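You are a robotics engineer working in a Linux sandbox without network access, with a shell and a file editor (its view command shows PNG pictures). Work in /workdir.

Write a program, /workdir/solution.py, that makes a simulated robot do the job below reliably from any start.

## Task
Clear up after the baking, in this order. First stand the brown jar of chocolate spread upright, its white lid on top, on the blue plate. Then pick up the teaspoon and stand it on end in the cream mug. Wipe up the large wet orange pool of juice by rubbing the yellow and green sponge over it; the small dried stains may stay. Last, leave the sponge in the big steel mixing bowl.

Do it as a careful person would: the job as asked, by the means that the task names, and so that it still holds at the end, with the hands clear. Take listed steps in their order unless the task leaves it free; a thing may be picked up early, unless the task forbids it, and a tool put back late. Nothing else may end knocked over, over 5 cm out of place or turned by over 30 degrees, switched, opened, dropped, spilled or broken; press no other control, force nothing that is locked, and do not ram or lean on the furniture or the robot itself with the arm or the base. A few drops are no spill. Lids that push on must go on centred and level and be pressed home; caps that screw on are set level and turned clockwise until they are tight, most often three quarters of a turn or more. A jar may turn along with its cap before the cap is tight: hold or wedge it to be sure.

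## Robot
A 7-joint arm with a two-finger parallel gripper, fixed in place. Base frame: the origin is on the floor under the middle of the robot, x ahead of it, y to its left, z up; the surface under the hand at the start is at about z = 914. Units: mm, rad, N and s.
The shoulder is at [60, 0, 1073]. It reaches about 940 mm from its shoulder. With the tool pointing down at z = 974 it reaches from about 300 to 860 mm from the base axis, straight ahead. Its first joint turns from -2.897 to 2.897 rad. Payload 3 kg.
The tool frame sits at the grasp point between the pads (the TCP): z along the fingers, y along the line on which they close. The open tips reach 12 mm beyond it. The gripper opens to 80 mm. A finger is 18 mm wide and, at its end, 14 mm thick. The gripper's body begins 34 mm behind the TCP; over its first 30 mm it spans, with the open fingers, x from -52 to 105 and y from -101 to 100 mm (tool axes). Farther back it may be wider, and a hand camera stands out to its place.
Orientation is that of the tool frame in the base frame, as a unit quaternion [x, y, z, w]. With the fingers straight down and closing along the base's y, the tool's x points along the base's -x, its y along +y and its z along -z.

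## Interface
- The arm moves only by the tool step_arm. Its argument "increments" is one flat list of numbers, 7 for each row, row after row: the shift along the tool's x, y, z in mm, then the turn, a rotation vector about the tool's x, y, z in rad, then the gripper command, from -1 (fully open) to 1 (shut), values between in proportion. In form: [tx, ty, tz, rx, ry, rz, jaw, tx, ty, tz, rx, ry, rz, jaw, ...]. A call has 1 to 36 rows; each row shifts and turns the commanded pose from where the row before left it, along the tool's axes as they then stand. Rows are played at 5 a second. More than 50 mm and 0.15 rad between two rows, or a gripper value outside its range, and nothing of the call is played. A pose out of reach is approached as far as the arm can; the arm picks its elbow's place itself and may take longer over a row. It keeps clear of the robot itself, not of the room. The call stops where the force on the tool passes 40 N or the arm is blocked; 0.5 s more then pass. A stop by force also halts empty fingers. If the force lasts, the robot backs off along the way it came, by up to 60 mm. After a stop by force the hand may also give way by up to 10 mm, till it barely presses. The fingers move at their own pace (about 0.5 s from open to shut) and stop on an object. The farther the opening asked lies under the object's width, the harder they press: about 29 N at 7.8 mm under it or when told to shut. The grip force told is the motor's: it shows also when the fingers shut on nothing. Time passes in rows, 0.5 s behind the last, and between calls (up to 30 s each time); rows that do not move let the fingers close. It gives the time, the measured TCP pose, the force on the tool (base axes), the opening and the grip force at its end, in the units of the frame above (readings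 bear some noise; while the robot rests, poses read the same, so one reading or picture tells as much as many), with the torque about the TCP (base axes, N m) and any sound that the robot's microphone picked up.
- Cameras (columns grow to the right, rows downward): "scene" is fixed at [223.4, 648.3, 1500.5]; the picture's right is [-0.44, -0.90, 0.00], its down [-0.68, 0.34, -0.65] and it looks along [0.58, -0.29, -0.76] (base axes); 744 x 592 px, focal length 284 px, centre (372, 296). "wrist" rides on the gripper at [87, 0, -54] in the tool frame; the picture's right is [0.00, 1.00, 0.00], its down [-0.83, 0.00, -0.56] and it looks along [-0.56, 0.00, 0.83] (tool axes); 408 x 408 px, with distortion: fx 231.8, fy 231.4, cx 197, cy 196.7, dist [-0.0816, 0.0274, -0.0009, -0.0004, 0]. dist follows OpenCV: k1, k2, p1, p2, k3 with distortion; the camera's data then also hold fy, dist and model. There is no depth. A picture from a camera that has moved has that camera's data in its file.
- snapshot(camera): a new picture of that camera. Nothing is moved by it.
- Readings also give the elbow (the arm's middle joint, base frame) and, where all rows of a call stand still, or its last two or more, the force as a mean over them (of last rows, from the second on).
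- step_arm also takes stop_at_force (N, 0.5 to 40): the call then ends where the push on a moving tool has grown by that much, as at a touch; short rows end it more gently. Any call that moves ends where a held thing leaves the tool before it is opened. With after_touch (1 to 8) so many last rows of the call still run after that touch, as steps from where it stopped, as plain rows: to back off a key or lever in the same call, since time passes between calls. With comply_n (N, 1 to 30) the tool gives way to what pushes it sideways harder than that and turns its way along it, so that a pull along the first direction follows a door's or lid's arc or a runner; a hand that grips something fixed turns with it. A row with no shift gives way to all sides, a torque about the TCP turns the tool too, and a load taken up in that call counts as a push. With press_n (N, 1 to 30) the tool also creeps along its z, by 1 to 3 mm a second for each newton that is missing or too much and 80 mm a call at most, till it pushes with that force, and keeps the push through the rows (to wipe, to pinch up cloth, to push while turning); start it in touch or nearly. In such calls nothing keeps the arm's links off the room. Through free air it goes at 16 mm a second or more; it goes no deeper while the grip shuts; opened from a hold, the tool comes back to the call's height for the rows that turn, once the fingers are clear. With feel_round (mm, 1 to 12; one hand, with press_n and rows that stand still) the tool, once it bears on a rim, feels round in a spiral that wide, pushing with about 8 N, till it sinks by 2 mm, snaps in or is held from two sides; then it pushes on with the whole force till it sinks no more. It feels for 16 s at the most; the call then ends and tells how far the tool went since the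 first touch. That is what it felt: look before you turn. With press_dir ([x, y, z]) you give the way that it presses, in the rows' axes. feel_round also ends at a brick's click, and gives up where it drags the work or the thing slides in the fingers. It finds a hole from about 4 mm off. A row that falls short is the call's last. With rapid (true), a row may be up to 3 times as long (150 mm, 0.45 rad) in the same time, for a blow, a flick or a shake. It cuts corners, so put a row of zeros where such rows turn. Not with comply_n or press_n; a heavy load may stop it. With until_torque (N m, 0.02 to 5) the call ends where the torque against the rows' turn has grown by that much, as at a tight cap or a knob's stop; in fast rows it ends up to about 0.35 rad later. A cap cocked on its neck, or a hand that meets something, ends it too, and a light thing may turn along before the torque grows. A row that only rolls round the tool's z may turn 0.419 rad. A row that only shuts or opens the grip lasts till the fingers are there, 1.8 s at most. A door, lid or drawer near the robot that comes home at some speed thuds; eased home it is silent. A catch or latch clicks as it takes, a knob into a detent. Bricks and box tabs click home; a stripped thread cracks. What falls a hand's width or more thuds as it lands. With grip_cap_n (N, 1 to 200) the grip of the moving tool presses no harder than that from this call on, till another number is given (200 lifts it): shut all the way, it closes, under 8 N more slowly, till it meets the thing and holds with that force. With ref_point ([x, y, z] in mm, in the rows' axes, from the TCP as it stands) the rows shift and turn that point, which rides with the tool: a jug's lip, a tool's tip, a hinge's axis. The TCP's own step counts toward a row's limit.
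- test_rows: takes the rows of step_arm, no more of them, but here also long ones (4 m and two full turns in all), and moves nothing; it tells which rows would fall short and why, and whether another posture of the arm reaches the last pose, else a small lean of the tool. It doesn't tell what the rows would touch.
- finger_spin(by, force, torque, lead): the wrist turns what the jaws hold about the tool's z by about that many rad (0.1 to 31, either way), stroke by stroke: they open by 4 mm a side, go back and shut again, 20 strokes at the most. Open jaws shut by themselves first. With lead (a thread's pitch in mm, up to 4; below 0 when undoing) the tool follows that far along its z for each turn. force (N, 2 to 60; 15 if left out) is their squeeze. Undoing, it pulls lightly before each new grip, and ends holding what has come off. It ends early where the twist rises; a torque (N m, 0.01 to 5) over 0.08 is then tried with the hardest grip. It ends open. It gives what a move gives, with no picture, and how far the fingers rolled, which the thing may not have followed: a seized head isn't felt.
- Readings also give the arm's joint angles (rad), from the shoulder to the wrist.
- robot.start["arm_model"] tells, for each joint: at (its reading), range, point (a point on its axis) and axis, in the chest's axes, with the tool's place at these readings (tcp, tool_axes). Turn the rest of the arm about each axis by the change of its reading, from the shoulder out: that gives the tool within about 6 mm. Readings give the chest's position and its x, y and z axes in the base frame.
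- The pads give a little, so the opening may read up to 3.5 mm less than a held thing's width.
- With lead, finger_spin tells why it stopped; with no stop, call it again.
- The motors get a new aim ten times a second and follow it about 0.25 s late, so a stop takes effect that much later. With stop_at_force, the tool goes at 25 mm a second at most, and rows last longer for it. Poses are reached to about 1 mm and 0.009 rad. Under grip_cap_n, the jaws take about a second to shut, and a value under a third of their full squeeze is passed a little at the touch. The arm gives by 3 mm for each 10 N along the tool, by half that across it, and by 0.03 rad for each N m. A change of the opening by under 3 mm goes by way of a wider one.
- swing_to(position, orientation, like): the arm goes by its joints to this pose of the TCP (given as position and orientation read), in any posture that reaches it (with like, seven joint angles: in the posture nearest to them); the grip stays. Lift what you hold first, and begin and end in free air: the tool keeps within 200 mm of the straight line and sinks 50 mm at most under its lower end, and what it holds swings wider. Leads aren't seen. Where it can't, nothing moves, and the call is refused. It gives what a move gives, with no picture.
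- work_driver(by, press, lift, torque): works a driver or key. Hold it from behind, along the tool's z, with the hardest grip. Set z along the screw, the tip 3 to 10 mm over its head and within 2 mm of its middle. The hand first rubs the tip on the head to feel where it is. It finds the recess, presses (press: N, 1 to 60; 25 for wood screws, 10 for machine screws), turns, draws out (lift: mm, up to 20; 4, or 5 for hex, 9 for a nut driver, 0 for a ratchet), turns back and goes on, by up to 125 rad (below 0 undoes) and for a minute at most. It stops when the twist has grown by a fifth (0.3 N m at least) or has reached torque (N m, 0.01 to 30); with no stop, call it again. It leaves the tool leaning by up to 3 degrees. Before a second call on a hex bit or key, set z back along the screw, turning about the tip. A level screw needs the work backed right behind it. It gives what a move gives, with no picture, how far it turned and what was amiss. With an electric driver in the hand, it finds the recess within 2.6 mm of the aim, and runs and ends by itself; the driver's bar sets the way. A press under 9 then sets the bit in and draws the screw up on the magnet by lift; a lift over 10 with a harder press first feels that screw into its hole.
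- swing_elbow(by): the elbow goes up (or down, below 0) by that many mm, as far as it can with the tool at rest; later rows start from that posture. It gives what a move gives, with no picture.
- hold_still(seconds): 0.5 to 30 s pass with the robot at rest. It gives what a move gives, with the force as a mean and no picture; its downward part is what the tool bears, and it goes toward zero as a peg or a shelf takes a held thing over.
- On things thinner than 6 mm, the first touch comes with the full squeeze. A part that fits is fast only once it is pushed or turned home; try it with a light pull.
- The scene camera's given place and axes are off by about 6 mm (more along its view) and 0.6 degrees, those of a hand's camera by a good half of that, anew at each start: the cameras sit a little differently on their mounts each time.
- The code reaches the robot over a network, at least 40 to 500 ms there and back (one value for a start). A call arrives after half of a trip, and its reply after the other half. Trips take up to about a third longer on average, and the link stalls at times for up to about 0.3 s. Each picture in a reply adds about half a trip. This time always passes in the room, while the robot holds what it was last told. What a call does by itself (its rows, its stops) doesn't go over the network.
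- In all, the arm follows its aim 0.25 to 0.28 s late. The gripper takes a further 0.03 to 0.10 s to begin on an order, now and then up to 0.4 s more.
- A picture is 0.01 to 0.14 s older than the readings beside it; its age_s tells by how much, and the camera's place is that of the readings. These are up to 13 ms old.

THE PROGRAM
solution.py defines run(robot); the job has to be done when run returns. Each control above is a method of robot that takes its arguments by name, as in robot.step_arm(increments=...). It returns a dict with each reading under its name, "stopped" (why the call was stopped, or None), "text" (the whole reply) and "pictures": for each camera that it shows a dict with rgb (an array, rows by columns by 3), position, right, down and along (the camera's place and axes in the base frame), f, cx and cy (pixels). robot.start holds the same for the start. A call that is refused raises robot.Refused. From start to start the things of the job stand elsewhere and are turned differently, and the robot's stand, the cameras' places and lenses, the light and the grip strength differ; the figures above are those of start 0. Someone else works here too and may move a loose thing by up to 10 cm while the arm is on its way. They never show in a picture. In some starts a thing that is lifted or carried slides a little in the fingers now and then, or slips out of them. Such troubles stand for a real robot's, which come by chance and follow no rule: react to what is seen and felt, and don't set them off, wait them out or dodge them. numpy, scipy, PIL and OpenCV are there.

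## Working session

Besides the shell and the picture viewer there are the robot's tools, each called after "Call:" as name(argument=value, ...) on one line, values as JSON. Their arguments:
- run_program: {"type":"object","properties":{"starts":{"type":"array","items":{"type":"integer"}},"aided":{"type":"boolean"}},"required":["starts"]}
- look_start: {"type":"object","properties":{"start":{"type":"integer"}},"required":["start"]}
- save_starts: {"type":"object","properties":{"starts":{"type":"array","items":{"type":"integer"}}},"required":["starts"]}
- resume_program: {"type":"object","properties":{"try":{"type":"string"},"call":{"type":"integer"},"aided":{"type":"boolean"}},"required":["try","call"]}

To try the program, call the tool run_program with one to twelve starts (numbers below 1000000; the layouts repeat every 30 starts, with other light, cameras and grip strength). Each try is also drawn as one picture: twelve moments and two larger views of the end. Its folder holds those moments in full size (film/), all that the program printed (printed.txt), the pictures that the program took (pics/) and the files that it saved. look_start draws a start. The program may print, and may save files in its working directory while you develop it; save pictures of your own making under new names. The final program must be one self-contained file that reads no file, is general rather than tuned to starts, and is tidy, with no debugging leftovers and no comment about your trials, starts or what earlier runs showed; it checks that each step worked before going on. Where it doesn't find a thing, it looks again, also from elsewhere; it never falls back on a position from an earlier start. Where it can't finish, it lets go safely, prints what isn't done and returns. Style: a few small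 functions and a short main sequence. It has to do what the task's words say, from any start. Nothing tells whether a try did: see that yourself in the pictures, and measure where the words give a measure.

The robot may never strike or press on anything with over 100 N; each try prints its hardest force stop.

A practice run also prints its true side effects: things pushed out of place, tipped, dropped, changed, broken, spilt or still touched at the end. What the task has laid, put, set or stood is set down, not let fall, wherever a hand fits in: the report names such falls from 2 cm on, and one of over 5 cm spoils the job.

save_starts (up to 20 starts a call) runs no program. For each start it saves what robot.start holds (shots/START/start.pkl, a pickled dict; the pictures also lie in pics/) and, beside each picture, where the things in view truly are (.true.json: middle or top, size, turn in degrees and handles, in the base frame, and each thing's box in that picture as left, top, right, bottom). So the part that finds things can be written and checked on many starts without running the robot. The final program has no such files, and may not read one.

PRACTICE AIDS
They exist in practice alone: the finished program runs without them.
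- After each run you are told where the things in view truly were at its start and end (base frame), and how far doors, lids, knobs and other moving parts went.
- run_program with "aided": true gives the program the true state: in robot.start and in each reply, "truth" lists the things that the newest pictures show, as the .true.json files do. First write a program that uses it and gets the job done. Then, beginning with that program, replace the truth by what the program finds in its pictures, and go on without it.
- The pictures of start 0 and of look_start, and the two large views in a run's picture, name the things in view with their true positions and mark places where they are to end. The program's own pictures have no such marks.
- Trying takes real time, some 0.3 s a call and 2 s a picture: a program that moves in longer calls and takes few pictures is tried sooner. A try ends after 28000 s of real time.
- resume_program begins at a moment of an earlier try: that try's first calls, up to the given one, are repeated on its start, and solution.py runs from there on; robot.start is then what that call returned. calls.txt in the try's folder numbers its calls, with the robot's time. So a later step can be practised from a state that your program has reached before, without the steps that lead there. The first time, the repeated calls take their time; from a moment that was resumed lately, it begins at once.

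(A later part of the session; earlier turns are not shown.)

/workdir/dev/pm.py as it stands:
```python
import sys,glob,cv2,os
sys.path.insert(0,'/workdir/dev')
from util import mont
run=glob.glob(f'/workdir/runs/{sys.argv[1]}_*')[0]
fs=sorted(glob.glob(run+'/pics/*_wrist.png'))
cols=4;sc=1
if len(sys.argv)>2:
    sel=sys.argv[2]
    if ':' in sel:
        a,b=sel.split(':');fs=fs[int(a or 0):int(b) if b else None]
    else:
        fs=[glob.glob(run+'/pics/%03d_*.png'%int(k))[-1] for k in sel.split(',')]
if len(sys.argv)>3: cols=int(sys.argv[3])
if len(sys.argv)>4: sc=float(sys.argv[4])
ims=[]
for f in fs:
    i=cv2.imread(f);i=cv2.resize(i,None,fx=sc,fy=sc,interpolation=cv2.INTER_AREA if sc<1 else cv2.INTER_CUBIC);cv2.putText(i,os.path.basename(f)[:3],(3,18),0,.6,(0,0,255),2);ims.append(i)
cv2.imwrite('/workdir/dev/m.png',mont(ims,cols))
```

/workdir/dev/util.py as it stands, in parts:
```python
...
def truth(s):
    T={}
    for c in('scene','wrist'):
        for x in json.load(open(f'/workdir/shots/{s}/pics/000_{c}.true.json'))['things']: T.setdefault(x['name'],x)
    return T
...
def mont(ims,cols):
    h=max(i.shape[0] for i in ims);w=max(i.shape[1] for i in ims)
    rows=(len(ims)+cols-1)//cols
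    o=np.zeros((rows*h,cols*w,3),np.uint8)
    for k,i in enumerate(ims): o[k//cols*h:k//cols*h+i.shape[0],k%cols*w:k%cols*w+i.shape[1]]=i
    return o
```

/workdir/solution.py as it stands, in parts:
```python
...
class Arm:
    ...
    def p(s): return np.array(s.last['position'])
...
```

View /workdir/dev/m.png

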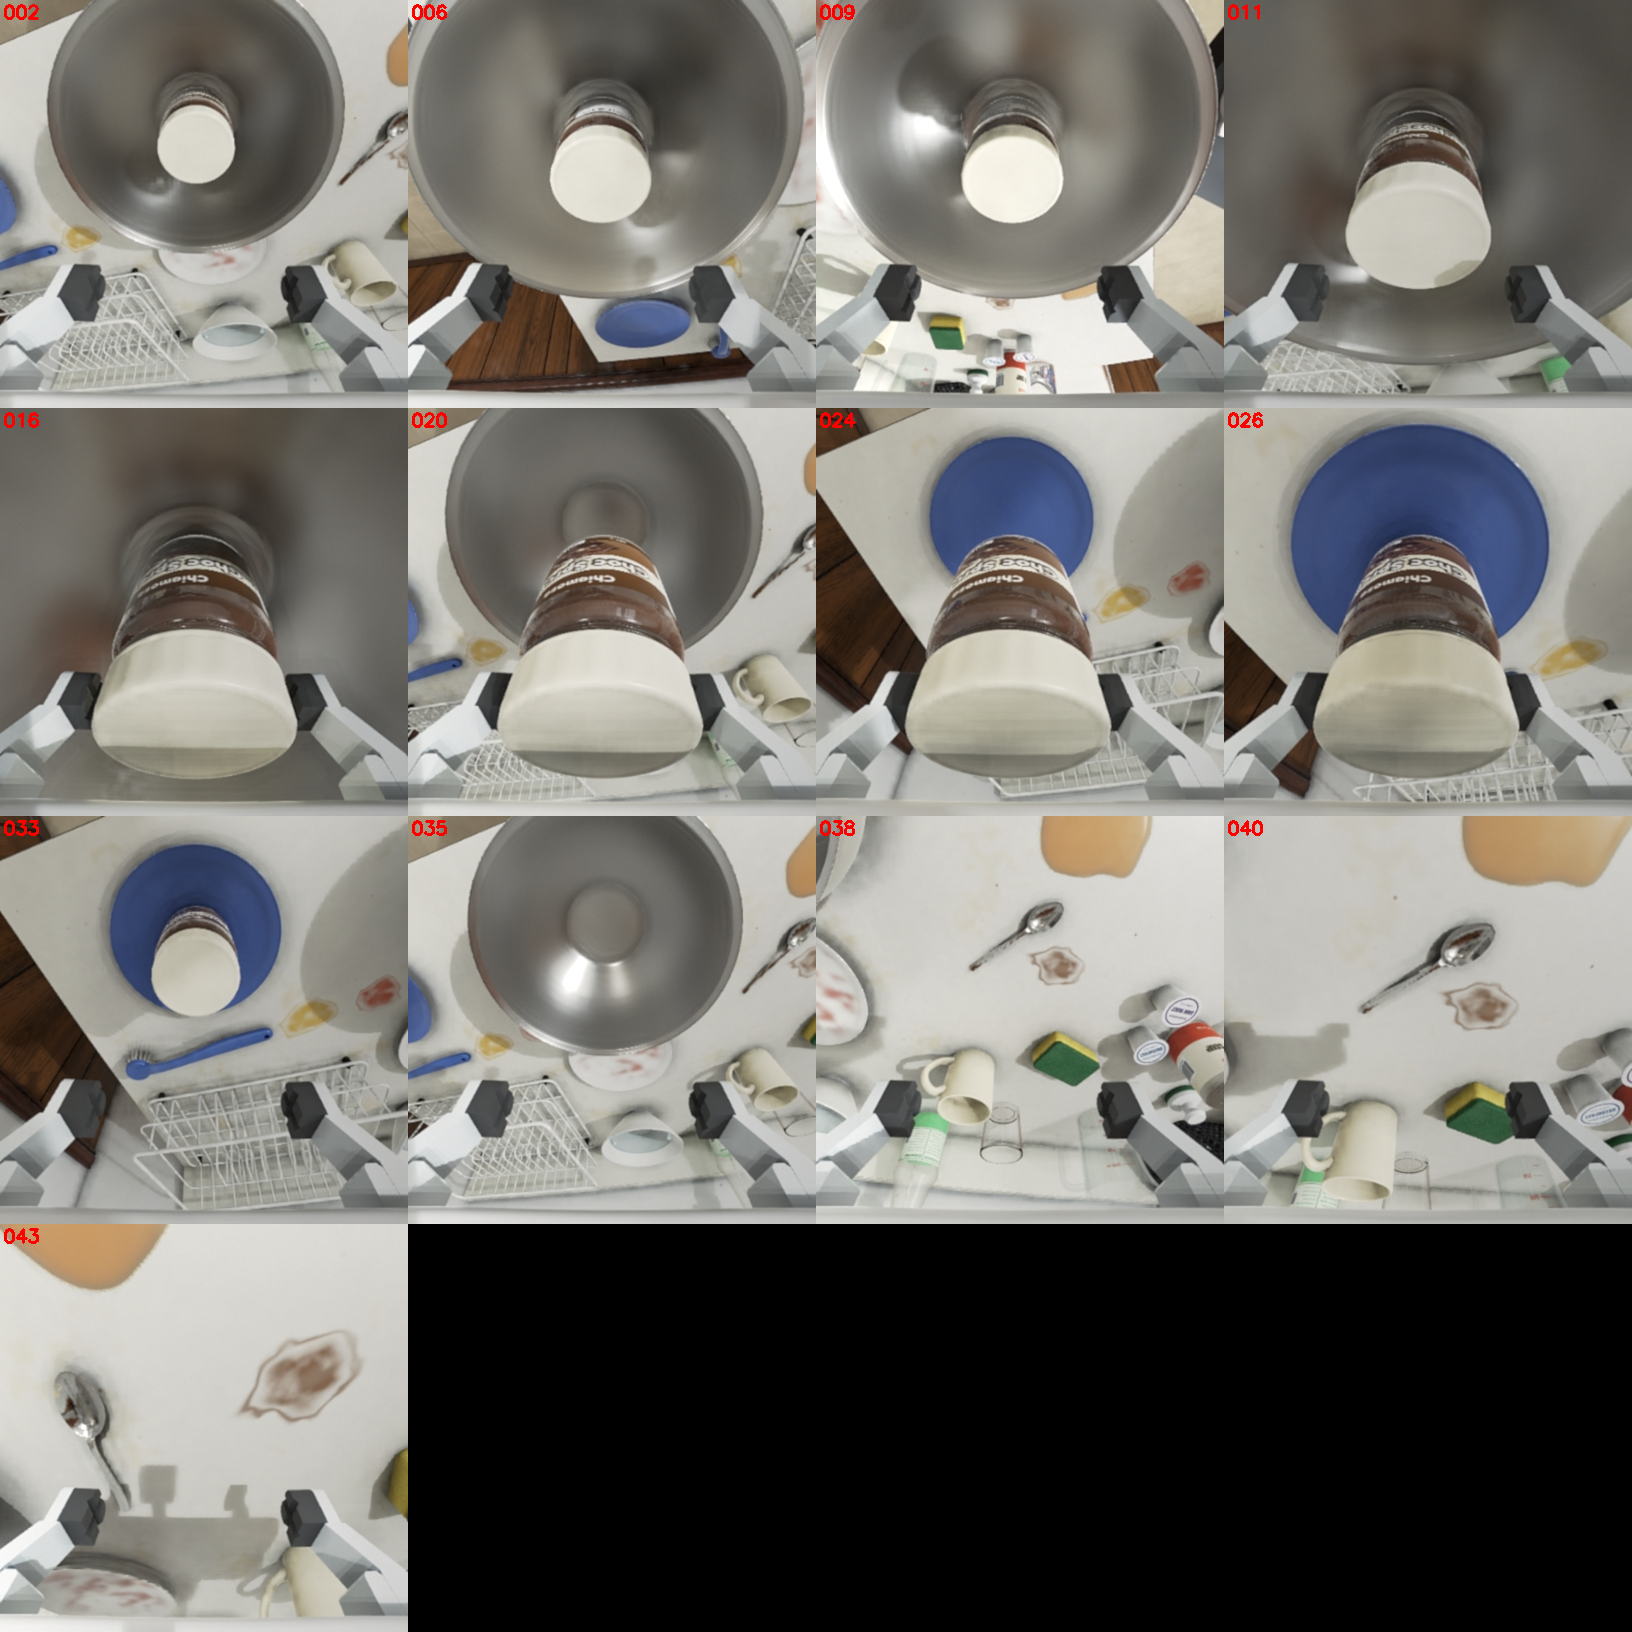

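```bash
cd /workdir
cat > dev/p1_arm.py <<'E'
"""Clear up after the baking: jar onto the plate, spoon into the mug, wipe the juice, sponge into the bowl.

Lengths are in mm and angles in rad, in the base frame. A pose of the hand is (x, y, z, yaw, lean):
yaw is the heading of the hand's camera side, and lean swings the fingers from straight down to that side.
"""
from itertools import product

import cv2
import numpy as np
from scipy import ndimage
from scipy.optimize import least_squares
from scipy.spatial.transform import Rotation

COUNTER = 914.0
SHOULDER = np.array([60.0, 0.0, 1073.0])
UP = np.array([0.0, 0.0, 1.0])
TRAVEL_Z = COUNTER + 240
CUPBOARD_Z, CUPBOARD_RANGE = COUNTER + 415, 680.0    # wall cupboards hang over the back of the counter

LID_RADIUS, LID_HEIGHT, JAR_HEIGHT = 36.6, 20.0, 113.0
PLATE_RADIUS, PLATE_RIM, PLATE_FLOOR = 99.0, COUNTER + 19, COUNTER + 6
BOWL_RADIUS, BOWL_RIM, BOWL_FLOOR = 129.0, COUNTER + 124, COUNTER + 4
MUG_RADIUS, MUG_RIM, MUG_FLOOR = 39.0, COUNTER + 95, COUNTER + 7
SPOON_LENGTH = 140.0
SPONGE_LENGTH, SPONGE_WIDTH, SPONGE_HEIGHT = 96.0, 66.0, 32.0


class Trouble(Exception):
    """A step did not go as planned."""


# ---------------------------------------------------------------- moving

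def heading(angle):
    return np.array([np.cos(angle), np.sin(angle), 0.0])


def bearing(point):
    return np.arctan2(point[1] - SHOULDER[1], point[0] - SHOULDER[0])


def apart(a, b):
    return np.hypot(a[0] - b[0], a[1] - b[1])


def axes(pose):
    return Rotation.from_euler("ZYX", [pose[3], -pose[4], np.pi]).as_matrix()


def pose_at(point, z, yaw=None, lean=0.0):
    """A pose over the point, its yaw wound into the wrist's range; by default the camera looks outward."""
    inward = bearing(point) + np.pi
    twist = 0.0 if yaw is None else (yaw - inward + 2.35) % (2 * np.pi) - 2.35
    return np.array([point[0], point[1], z, inward + twist, lean])


def shifted(pose, shift):
    return pose + np.r_[shift, 0.0, 0.0]


def ducked(pose):
    """The pose, lowered as far as needed to keep the top of the wrist under the cupboards."""
    crown = pose[:3] - 290 * axes(pose)[:, 2] + 45 * abs(np.sin(pose[4])) * UP
    ceiling = CUPBOARD_Z + 2 * max(0.0, CUPBOARD_RANGE - np.hypot(*crown[:2]))
    return shifted(pose, min(0.0, ceiling - crown[2]) * UP)


def line(start, end, step=40.0, turn=0.13):
    count = max(np.linalg.norm((end - start)[:3]) / step, np.linalg.norm((end - start)[3:]) / turn)
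    return list(np.linspace(start, end, int(np.ceil(count + 1e-6)) + 1)[1:])


def arc(start, end, step=40.0):
    """Poses from start to end on a way that bends round the shoulder."""
    path = line(start, end, step * 0.8)
    angles = np.linspace(bearing(start), bearing(end), len(path) + 1)[1:]
    ranges = np.linspace(apart(start, SHOULDER), apart(end, SHOULDER), len(path) + 1)[1:]
    return [np.r_[(SHOULDER + r * heading(a))[:2], pose[2:]] for pose, a, r in zip(path, angles, ranges)]


class Arm:
    """The arm and its gripper; keeps track of the commanded pose."""

    def __init__(self, robot):
        self.robot, self.state, self.jaw = robot, robot.start, -1.0
        self.take_measured_pose()

    def measured(self):
        return np.array(self.state["position"]), Rotation.from_quat(self.state["orientation"]).as_matrix()

    def take_measured_pose(self):
        position, self.frame = self.measured()
        yaw = np.arctan2(self.frame[0, 1], -self.frame[1, 1])
        self.pose = pose_at(position, position[2], yaw, np.arctan2(self.frame[2, 0], -self.frame[2, 2]))

    def rows(self, path):
        rows, position, frame = [], self.pose[:3], self.frame
        for pose in path:
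            turn = Rotation.from_matrix(frame.T @ axes(pose)).as_rotvec()
            rows += [*frame.T @ (pose[:3] - position), *turn, self.jaw]
            position, frame = pose[:3], axes(pose)
        return [float(value) for value in rows]

    def reaches(self, poses):
        return "short by" not in self.robot.test_rows(increments=self.rows(poses))["text"]

    def follow(self, path, **options):
        """Play the poses; False if the arm was stopped or fell short."""
        path = [pose for a, b in zip([self.pose] + path, path) for pose in line(a, b, 48.0, 0.14)]
        for first in range(0, len(path), 36):
            part = path[first:first + 36]
            self.state = self.robot.step_arm(increments=self.rows(part), **options)
            self.pose, self.frame = part[-1], axes(part[-1])
            position, frame = self.measured()
            miss = np.linalg.norm(position - self.pose[:3])
            twist = Rotation.from_matrix(frame.T @ self.frame).magnitude()
            if self.state["stopped"] or miss > 2.5 or twist > 0.025:
                self.take_measured_pose()
            if self.state["stopped"] or twist > 0.1 or (miss > 8 and "press_n" not in options):
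                return False
        return True

    def move(self, *poses, step=40.0):
        path = [pose for a, b in zip((self.pose,) + poses, poses) for pose in line(a, b, step)]
        if not self.follow(path):
            raise Trouble(f"the arm stopped on its way ({self.state['stopped'] or 'out of reach'})")

    def travel(self, pose, duck=True, step=40.0):
        """Go to the pose by way of the free air over the counter."""
        over = [np.r_[end[:2], max(end[2], TRAVEL_Z), end[3:]] for end in (self.pose, pose)]
        path = line(self.pose, over[0], step) + arc(*over, step) + line(over[1], pose, step)
        self.move(*(map(ducked, path) if duck else path), step=48.0)

    def feel(self, pose, force, step=5.0):
        """Go slowly to the pose; True if something was touched on the way."""
        return not self.follow(line(self.pose, pose, step), stop_at_force=force)

    def grip(self, opening, **options):
        """Set the fingers' opening (0 shuts them) and return what it then reads."""
        self.jaw = 1 - opening / 40.0
        self.follow([self.pose] * 3, **options)
        return self.state["width"]

E
cat > dev/p3_plan.py <<'E'
# ---------------------------------------------------------------- planning

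def hand_boxes(opening):
    """The hand as boxes (low corner, high corner) in the tool's axes."""
    gap = opening / 2
    return np.array([
        [[-10, gap, -8], [10, gap + 16, 12]], [[-10, -gap - 16, -8], [10, -gap, 12]],
        [[-11, gap, -34], [11, gap + 28, -8]], [[-11, -gap - 28, -34], [11, -gap, -8]],
        [[-22, -102, -60], [22, 102, -34]], [[-32, -104, -105], [32, 104, -60]],
        [[-53, -30, -105], [-30, 30, -55]], [[72, -18, -88], [112, 18, -48]],
        [[30, -10, -125], [95, 10, -72]], [[-55, -55, -290], [55, 55, -105]]], float)


def box_gap(pose, boxes, points):
    """The least distance between the points and boxes that ride with the tool."""
    local = (points - pose[:3]) @ axes(pose)
    local = local[np.linalg.norm(local - [0, 0, -120], axis=1) < 260][:, None]
    outside = np.maximum(np.maximum(boxes[:, 0] - local, local - boxes[:, 1]), 0)
    return np.sqrt((outside ** 2).sum(axis=2).min(initial=1e4))


def wrist_of(pose):
    """Roughly where the arm's wrist is when the elbow is up."""
    along = axes(pose)[:, 2]
    flange = pose[:3] - 207 * along
    side = np.cross(heading(bearing(flange) + np.pi / 2), along)
    return flange + 88 * side / np.linalg.norm(side)


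def forearm_gap(pose, points):
    wrist = wrist_of(pose)
    span = np.linalg.norm(wrist - SHOULDER)
    ahead = (span ** 2 + 327 ** 2 - 393 ** 2) / (2 * span)
    elbow = SHOULDER + (wrist - SHOULDER) * ahead / span + np.sqrt(max(0.0, 327 ** 2 - ahead ** 2)) * UP
    bone = elbow - wrist
    share = np.clip((points - wrist) @ bone / (bone @ bone), 0, 1)
    return np.linalg.norm(points - wrist - share[:, None] * bone, axis=1).min(initial=200.0) - 70


def room(poses, opening, points):
    """How much room the hand and the forearm have at these poses; below zero if one is out of reach."""
    if any(np.linalg.norm(wrist_of(pose) - SHOULDER) > 712 for pose in poses):
        return -50.0
    return min(min(box_gap(pose, hand_boxes(opening), points), forearm_gap(pose, points)) for pose in poses)


def wall(centre, radius, top, foot_radius=None):
    """Points on the side of a round thing that stands on the counter."""
    points = []
    for z in np.arange(top, COUNTER, -10.0):
        share = np.sqrt((z - COUNTER) / (top - COUNTER))
        r = radius if foot_radius is None else foot_radius + (radius - foot_radius) * share
        points += [[*(centre[:2] + r * heading(a)[:2]), z] for a in np.arange(0, 2 * np.pi, 9 / r)]
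    return np.array(points)


def spoon_grips(spoon, points):
    """Ways to take the spoon by its handle, as (room, pose, the spoon's tip and axis in the tool's axes)."""
    axis = heading(spoon[2])
    middle = np.r_[spoon[:2], COUNTER + 7]
    slants = [(1, a) for a in (0.7, 0.6, 0.5, 0.4, 0.3)] + [(-1, a) for a in (0.35, 0.2, 0.0)]
    for (side, slant), back in product(slants, (42.0, 32.0)):
        tips = 12 * np.cos(slant) + 9 * np.sin(slant)
        pose = pose_at(middle - back * axis, COUNTER + tips + 1, spoon[2] + (side < 0) * np.pi, side * slant)
        way = [shifted(pose, rise * UP) for rise in (0, 30, 60, 90)]
        tip = axes(pose).T @ (middle + SPOON_LENGTH / 2 * axis - pose[:3])
        yield room(way, 36, points), pose, tip, axes(pose).T @ axis


def spoon_stands(mug, tip, axis, points):
    """Ways to stand the held spoon in the mug, as (merit, pose over the mug, pose in the mug)."""
    side = np.sign(axis[0])
    upright = -side * np.arccos(axis[2])
    for turn, slope, rise in product((0, 0.3, -0.3, 0.6, -0.6), (0.0, 0.15, 0.3), (0, 8, 15)):
        outward = bearing(mug) + turn
        pose = pose_at(mug, 0, outward + (side > 0) * np.pi, upright + side * slope)
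        foot = np.r_[mug[:2], MUG_FLOOR + rise] - 40 * slope * heading(outward)
        pose[:3] = foot - axes(pose) @ tip
        over = shifted(pose, np.r_[mug[:2], MUG_RIM + 25] - foot)
        gap = room([pose, (pose + over) / 2, over], 30, points)
        yield min(gap, 14) - 0.45 * rise - 8 * slope - 3 * abs(turn), over, pose


def plan_spoon(spoon, mug, points):
    """Grips on the spoon that leave a way to stand it in the mug, the best first."""
    plans = []
    for gap, pose, tip, axis in spoon_grips(spoon, points):
        if gap > 0:
            merit = max(stand[0] for stand in spoon_stands(mug, tip, axis, points))
            plans.append((min(gap, 20) + merit + 5 * (axis[0] > 0) - 5 * abs(pose[4]), pose, tip, axis, gap, merit))
    return [plan[1:] for plan in sorted(plans, key=lambda plan: -plan[0])]


def plan_sponge(sponge, points):
    """Grips across the sponge, the best first."""
    plans = []
    for flip, lean, along in product((0, np.pi), (0, 0.25, -0.25, 0.5), (0, 15, -15)):
        pose = pose_at(np.r_[sponge[:2], 0] + along * heading(sponge[2]), COUNTER + 22, sponge[2] + flip, lean)
        gap = room([shifted(pose, rise * UP) for rise in (0, 30, 60, 90)], 80, points)
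        twist = pose[3] - bearing(pose) - np.pi
        if gap > 0:
            plans.append((min(gap, 15) - 20 * abs(lean) - 0.25 * abs(along) - abs(twist - 0.5), pose, gap))
    return [plan[1:] for plan in sorted(plans, key=lambda plan: -plan[0])]

E
cat > dev/aid.py <<'E'
def true_points(T, skip=()):
    b=T['steel mixing bowl'];a=np.radians(b['yaw']+90);c=np.array(b['centre'][:2])
    cf=lambda u,v:c+u*heading(a)[:2]+v*heading(a+np.pi/2)[:2]
    P=[wall(c,130,1039,55)]
    for u,v,r,h in[(145,476,26,45),(220,476,26,45),(210,561,37,110),(170,660,51,125),(240,-40,100,20),(480,300,40,92),(554,151,40,280)]:
        P.append(wall(cf(u,v),r,COUNTER+h))
    m=np.array(T['mug']['centre']);P.append(wall(m,39,1009));h=np.array(T['mug']['handles'][0])
    d=(h-m)[:2]/54
    for k in(48,58,70):P.append(wall(m[:2]+k*d,7,1000))
    if 'sponge' not in skip:
        s=true_sponge(T)
        for k in(-18,18):P.append(wall(s[:2]+k*heading(s[2])[:2],36,946))
    return np.vstack(P)
def true_sponge(T):
    c=np.array(T['sponge']['corners'])[:,:2];e=[c[1]-c[0],c[2]-c[1]];e=max(e,key=np.linalg.norm)
    return np.r_[T['sponge']['centre'][:2],np.arctan2(e[1],e[0])]
def true_spoon(T): return np.r_[T['teaspoon']['centre'][:2],np.radians(T['teaspoon']['yaw'])]
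E
cd dev; cat p1_arm.py p3_plan.py aid.py > tmp_plan.py; python3 - <<'E'
from util import *
from tmp_plan import *
import time
print(axes(pose_at([400,0],1000)).round(2), axes(pose_at([400,0],1000,None,-.5))[:,2], wrist_of(pose_at([400,0],1000)))
for s in range(30):
    T=truth(s);P=true_points(T);t=time.time();mug=np.array(T['mug']['centre'])
    pl=plan_spoon(true_spoon(T),mug,P);ps=plan_sponge(true_sponge(T),true_points(T,['sponge']))
    o=''
    if pl:
        pose,tip,axis,gap,merit=pl[0];m,over,p=max(spoon_stands(mug,tip,axis,P),key=lambda x:x[0])
        o=f'lean {pose[4]:.2f} twist {pose[3]-bearing(pose)-np.pi:.2f} tip {tip.round()} gap {gap:.0f} merit {merit:.1f} standlean {p[4]:.2f} tipz {(p[:3]+axes(p)@tip)[2]:.0f}'
    print(s,len(pl),o,'| sponge',(ps[0][0][4],round(ps[0][1])) if ps else None,f'{time.time()-t:.1f}s')
E
```

```text
[[-1.  0.  0.]
 [ 0.  1.  0.]
 [ 0.  0. -1.]] [ 4.79425539e-01  6.37519848e-17 -8.77582562e-01] [ 3.12000000e+02 -1.99617428e-14  1.20700000e+03]
0 16 lean 0.30 twist -0.88 tip [105.  -0.  41.] gap 22 merit 12.6 standlean -1.27 tipz 921 | sponge (np.float64(0.0), 27) 1.3s
1 1 lean 0.60 twist -0.49 tip [87. -0. 71.] gap 0 merit 11.8 standlean -0.97 tipz 921 | sponge (np.float64(0.0), 12) 0.3s
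2 10 lean 0.30 twist 3.88 tip [105.  -0.  41.] gap 28 merit 11.0 standlean -1.12 tipz 921 | sponge (np.float64(0.0), 94) 1.3s
3 7 lean 0.30 twist 1.01 tip [95. -0. 38.] gap 4 merit 6.0 standlean -1.12 tipz 936 | sponge (np.float64(0.0), 24) 0.8s
4 16 lean 0.30 twist -1.26 tip [105.   0.  41.] gap 22 merit 12.9 standlean -1.27 tipz 921 | sponge (np.float64(0.0), 43) 1.6s
5 16 lean 0.30 twist 0.92 tip [105.  -0.  41.] gap 77 merit 11.8 standlean -1.27 tipz 921 | sponge (np.float64(0.0), 24) 1.5s
6 1 lean -0.00 twist 3.07 tip [-102.    0.    6.] gap 9 merit 3.3 standlean 1.42 tipz 936 | sponge (np.float64(0.0), 31) 0.3s
7 5 lean -0.00 twist 0.86 tip [-112.    0.    6.] gap 11 merit 8.3 standlean 1.42 tipz 929 | sponge (np.float64(0.0), 53) 0.5s
8 16 lean 0.30 twist 1.89 tip [105.   0.  41.] gap 39 merit 12.7 standlean -1.27 tipz 921 | sponge (np.float64(0.0), 23) 1.4s
9 0  | sponge (np.float64(0.0), 2) 0.1s
10 16 lean -0.00 twist 1.80 tip [-102.   -0.    6.] gap 20 merit 3.4 standlean 1.27 tipz 936 | sponge (np.float64(0.0), 55) 1.4s
11 5 lean 0.30 twist -0.26 tip [105.   0.  41.] gap 1 merit 11.7 standlean -1.27 tipz 921 | sponge (np.float64(0.0), 13) 0.6s
12 14 lean 0.30 twist 0.45 tip [105.  -0.  41.] gap 9 merit 12.6 standlean -1.27 tipz 921 | sponge (np.float64(0.0), 47) 1.5s
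13 11 lean 0.30 twist 1.08 tip [105.  -0.  41.] gap 21 merit 11.7 standlean -1.27 tipz 921 | sponge (np.float64(0.0), 35) 1.0s
14 14 lean -0.00 twist -1.86 tip [-112.   -0.    6.] gap 17 merit 9.2 standlean 1.42 tipz 929 | sponge (np.float64(0.0), 32) 1.3s
15 13 lean 0.30 twist 1.46 tip [105.   0.  41.] gap 22 merit 12.6 standlean -1.27 tipz 921 | sponge (np.float64(0.0), 48) 1.1s
16 3 lean -0.20 twist 1.57 tip [-98.  -0.  28.] gap 3 merit -14.5 standlean 1.07 tipz 936 | sponge (np.float64(0.0), 20) 0.3s
17 15 lean 0.30 twist 1.44 tip [95.  0. 38.] gap 18 merit 4.5 standlean -1.12 tipz 921 | sponge (np.float64(0.0), 12) 1.3s
18 10 lean -0.20 twist 2.77 tip [-108.   -0.   30.] gap 17 merit 10.8 standlean 1.22 tipz 921 | sponge (np.float64(0.0), 18) 0.8s
19 13 lean 0.30 twist 2.21 tip [105.   0.  41.] gap 23 merit 13.6 standlean -1.27 tipz 921 | sponge (np.float64(0.0), 11) 1.0s
20 6 lean -0.20 twist 0.48 tip [-108.   -0.   30.] gap 22 merit -1.7 standlean 1.07 tipz 936 | sponge (np.float64(0.0), 12) 0.7s
21 16 lean 0.30 twist 2.69 tip [105.   0.  41.] gap 38 merit 12.6 standlean -1.27 tipz 921 | sponge (np.float64(0.0), 32) 1.2s
22 3 lean -0.00 twist 0.42 tip [-112.   -0.    6.] gap 3 merit 9.2 standlean 1.42 tipz 929 | sponge (np.float64(0.0), 46) 0.4s
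23 0  | sponge (np.float64(0.0), 80) 0.1s
24 8 lean 0.30 twist -0.48 tip [95.  0. 38.] gap 18 merit 8.6 standlean -1.27 tipz 929 | sponge (np.float64(0.0), 44) 0.7s
25 13 lean 0.30 twist 0.44 tip [105.   0.  41.] gap 9 merit 13.5 standlean -1.27 tipz 921 | sponge (np.float64(0.0), 40) 1.2s
26 1 lean -0.00 twist 0.41 tip [-102.    0.    6.] gap 1 merit 4.1 standlean 1.27 tipz 936 | sponge (np.float64(0.0), 37) 0.3s
27 13 lean 0.40 twist -1.67 tip [100.   0.  51.] gap 20 merit 12.0 standlean -1.17 tipz 921 | sponge (np.float64(0.0), 70) 1.1s
28 1 lean 0.30 twist 3.12 tip [105.  -0.  41.] gap 2 merit 12.9 standlean -1.27 tipz 921 | sponge (np.float64(-0.25), 5) 0.2s
29 15 lean 0.30 twist -0.58 tip [105.  -0.  41.] gap 11 merit 12.7 standlean -1.27 tipz 921 | sponge (np.float64(0.0), 25) 1.1s
```

```bash
cd /workdir/dev; python3 - <<'E'
from util import *
from tmp_plan import *
ims=[]
for s in (1,3,6,7,9,11,16,22,23,26,28,20):
    T=truth(s);P=true_points(T);sp=true_spoon(T);axis=heading(sp[2]);mid=np.r_[sp[:2],921]
    im=np.full((400,400,3),255,np.uint8);f=lambda p:(int(200-(p[1]-sp[1])*.7),int(200-(p[0]-sp[0])*.7))
    for p in P[np.argsort(P[:,2])]: cv2.circle(im,f(p),1,(int(max(0,255-(p[2]-914)*2)),0,int(min(255,(p[2]-914)*2))),-1)
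    cv2.line(im,f(mid-70*axis),f(mid+70*axis),(0,0,0),2);cv2.circle(im,f(mid+50*axis),9,(0,0,0),-1)
    y=np.cross(UP,axis);g=mid-40*axis;cv2.line(im,f(g-102*y),f(g+102*y),(0,160,0),2)
    cv2.putText(im,str(s),(5,20),0,.7,(0,0,0),2);ims.append(im)
    print(s)
    for back in (58,48,38,28,-50):
        r=[]
        for side,slant in [(1,.7),(1,.5),(1,.3),(1,0),(-1,0),(-1,.3)]:
            flip=back<0
            pose=pose_at(mid-back*axis,COUNTER+12*np.cos(slant)+9*np.sin(slant)+1,sp[2]+(side<0)*np.pi+flip*np.pi,side*slant)
            r.append('%3.0f/%3.0f'%(room([pose],30,P),room([shifted(pose,h*UP) for h in(0,30,60,90)],30,P)))
        print('  ',back,*r)
cv2.imwrite('m.png',mont(ims,4))
E
```

```text
1
   58   0/  0   0/  0   4/  0   0/  0   0/  0   4/  0
   48   0/  0   3/  1   1/  0   0/  0   0/  0   1/  0
   38   0/  0   4/  0   0/  0   0/  0   0/  0   0/  0
   28   8/  0   1/  0   0/  0   0/  0   0/  0   0/  0
   -50  19/  6  10/  2   1/  0   0/  0   0/  0   1/  0
3
   58   0/  0   0/  0   0/  0   0/  0   0/  0   0/  0
   48   0/  0   0/  0   0/  0   0/  0   0/  0   0/  0
   38   0/  0   0/  0   0/  0   4/  4   4/  4   0/  0
   28   0/  0   3/  3   8/  8  12/ 12  12/ 12   5/  5
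   -50 -17/-17  -8/ -8   1/  1  33/ 33   0/  0   0/  0
6
   58   0/  0   0/  0   0/  0   0/  0   0/  0   0/  0
   48   0/  0   0/  0   0/  0   0/  0   0/  0   0/  0
   38   0/  0   0/  0   0/  0   3/  3   3/  3   0/  0
   28   0/  0   0/  0   0/  0  13/ 13  13/ 13   0/  0
   -50  44/ 37  44/ 38  44/ 40  47/ 47  47/ 47  44/ 40
7
   58   0/  0   0/  0   0/  0   4/  4   4/  4   0/  0
   48   0/  0   0/  0   0/  0  11/ 11  11/ 11   0/  0
   38   0/  0   0/  0   0/  0  19/ 19  11/ 11   0/  0
   28   0/  0   0/  0   5/  5  26/ 26  11/ 11   5/  5
   -50 -50/-50 -50/-50 -50/-50 -50/-50 -50/-50 -50/-50
9
   58 -41/-41 -24/-24   0/  0   0/  0   0/  0   0/  0
   48 -44/-44 -25/-25   0/  0   0/  0   0/  0   0/  0
   38 -46/-46 -25/-25   0/  0   6/  6   0/  0   0/  0
   28 -47/-47 -25/-25   0/  0  16/ 16   3/  0   0/  0
   -50   0/  0   0/  0  21/ 21  46/ 46   0/  0   0/  0
11
   58   0/-50   0/  0   0/  0   2/  2   2/  2   0/  0
   48   0/-50   0/  0   0/  0   2/  2   2/  2   0/  0
   38   0/  0   0/  0   1/  1   2/  2   2/  2   1/  1
   28   0/  0   0/  0   0/  0   2/  2   2/  2   0/  0
   -50  39/ 39  37/ 37  35/ 35  29/ 29  29/ 29  35/ 35
16
   58   0/  0   0/  0   0/  0   0/  0   0/  0   0/  0
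   48   0/  0   0/  0   0/  0   8/  4   8/  4   0/  0
   38   0/  0   0/  0   0/  0  15/ 13  15/ 13   0/  0
   28   0/  0   0/  0   3/  1  23/ 22  23/ 22   3/  1
   -50   0/  0   4/  4   9/  9  15/ 15  15/ 15   9/  9
22
   58 -21/-21 -12/-12   0/  0   0/  0   0/  0   0/  0
   48 -24/-24 -14/-14   0/  0   5/  4   5/  0   0/  0
   38 -27/-27 -14/-14   0/  0  12/ 12  10/  3   0/  0
   28 -28/-28 -15/-15   0/  0  21/ 21  14/  8   0/  0
   -50 -50/-50   0/-50   9/  9  15/ 15   2/  2   0/  0
23
   58 -50/-50 -50/-50 -50/-50 -50/-50 -50/-50 -50/-50
   48 -50/-50 -50/-50 -50/-50  19/-50   0/-50 -50/-50
   38 -50/-50 -50/-50 -50/-50  29/ 29   0/  0 -50/-50
   28 -50/-50 -50/-50 -50/-50  39/ 39   0/  0 -50/-50
   -50   0/  0   8/  8  23/ 23  43/ 43  29/ 29   0/  0
26
   58 -69/-69 -35/-35  -4/ -4  10/ 10   0/  0  -4/ -4
   48 -68/-68 -35/-35  -4/ -4  19/ 19   0/  0  -4/ -4
   38 -68/-68 -35/-35  -3/ -3  27/ 27   2/  0  -3/ -3
   28 -67/-67 -35/-35  -2/ -2  27/ 27   8/  1  -2/ -2
   -50 -50/-50   0/-50   0/  0   3/  3   3/  3   0/  0
28
   58 -66/-66 -37/-37  -2/ -2   0/  0   0/  0  -2/ -2
   48 -64/-64 -35/-35   1/  1   0/  0   0/  0   1/  1
   38 -61/-61 -32/-32   0/  0   0/  0   0/  0   0/  0
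   28 -57/-57 -29/-29   0/  0   0/  0   0/  0   0/  0
   -50 -50/-50 -50/-50   0/-50   0/  0   0/  0   0/-50
20
   58 -53/-53 -34/-34   0/  0  49/ 49  26/ 19   0/  0
   48 -58/-58 -33/-33   3/  3  54/ 54  35/ 29   3/  3
   38 -64/-64 -32/-32   7/  7  47/ 47  44/ 39   7/  7
   28 -69/-69 -28/-28  11/ 11  40/ 40  40/ 40  11/ 11
   -50 -50/-50 -50/-50  22/ 22  21/ 21  21/ 21  14/ 14
```

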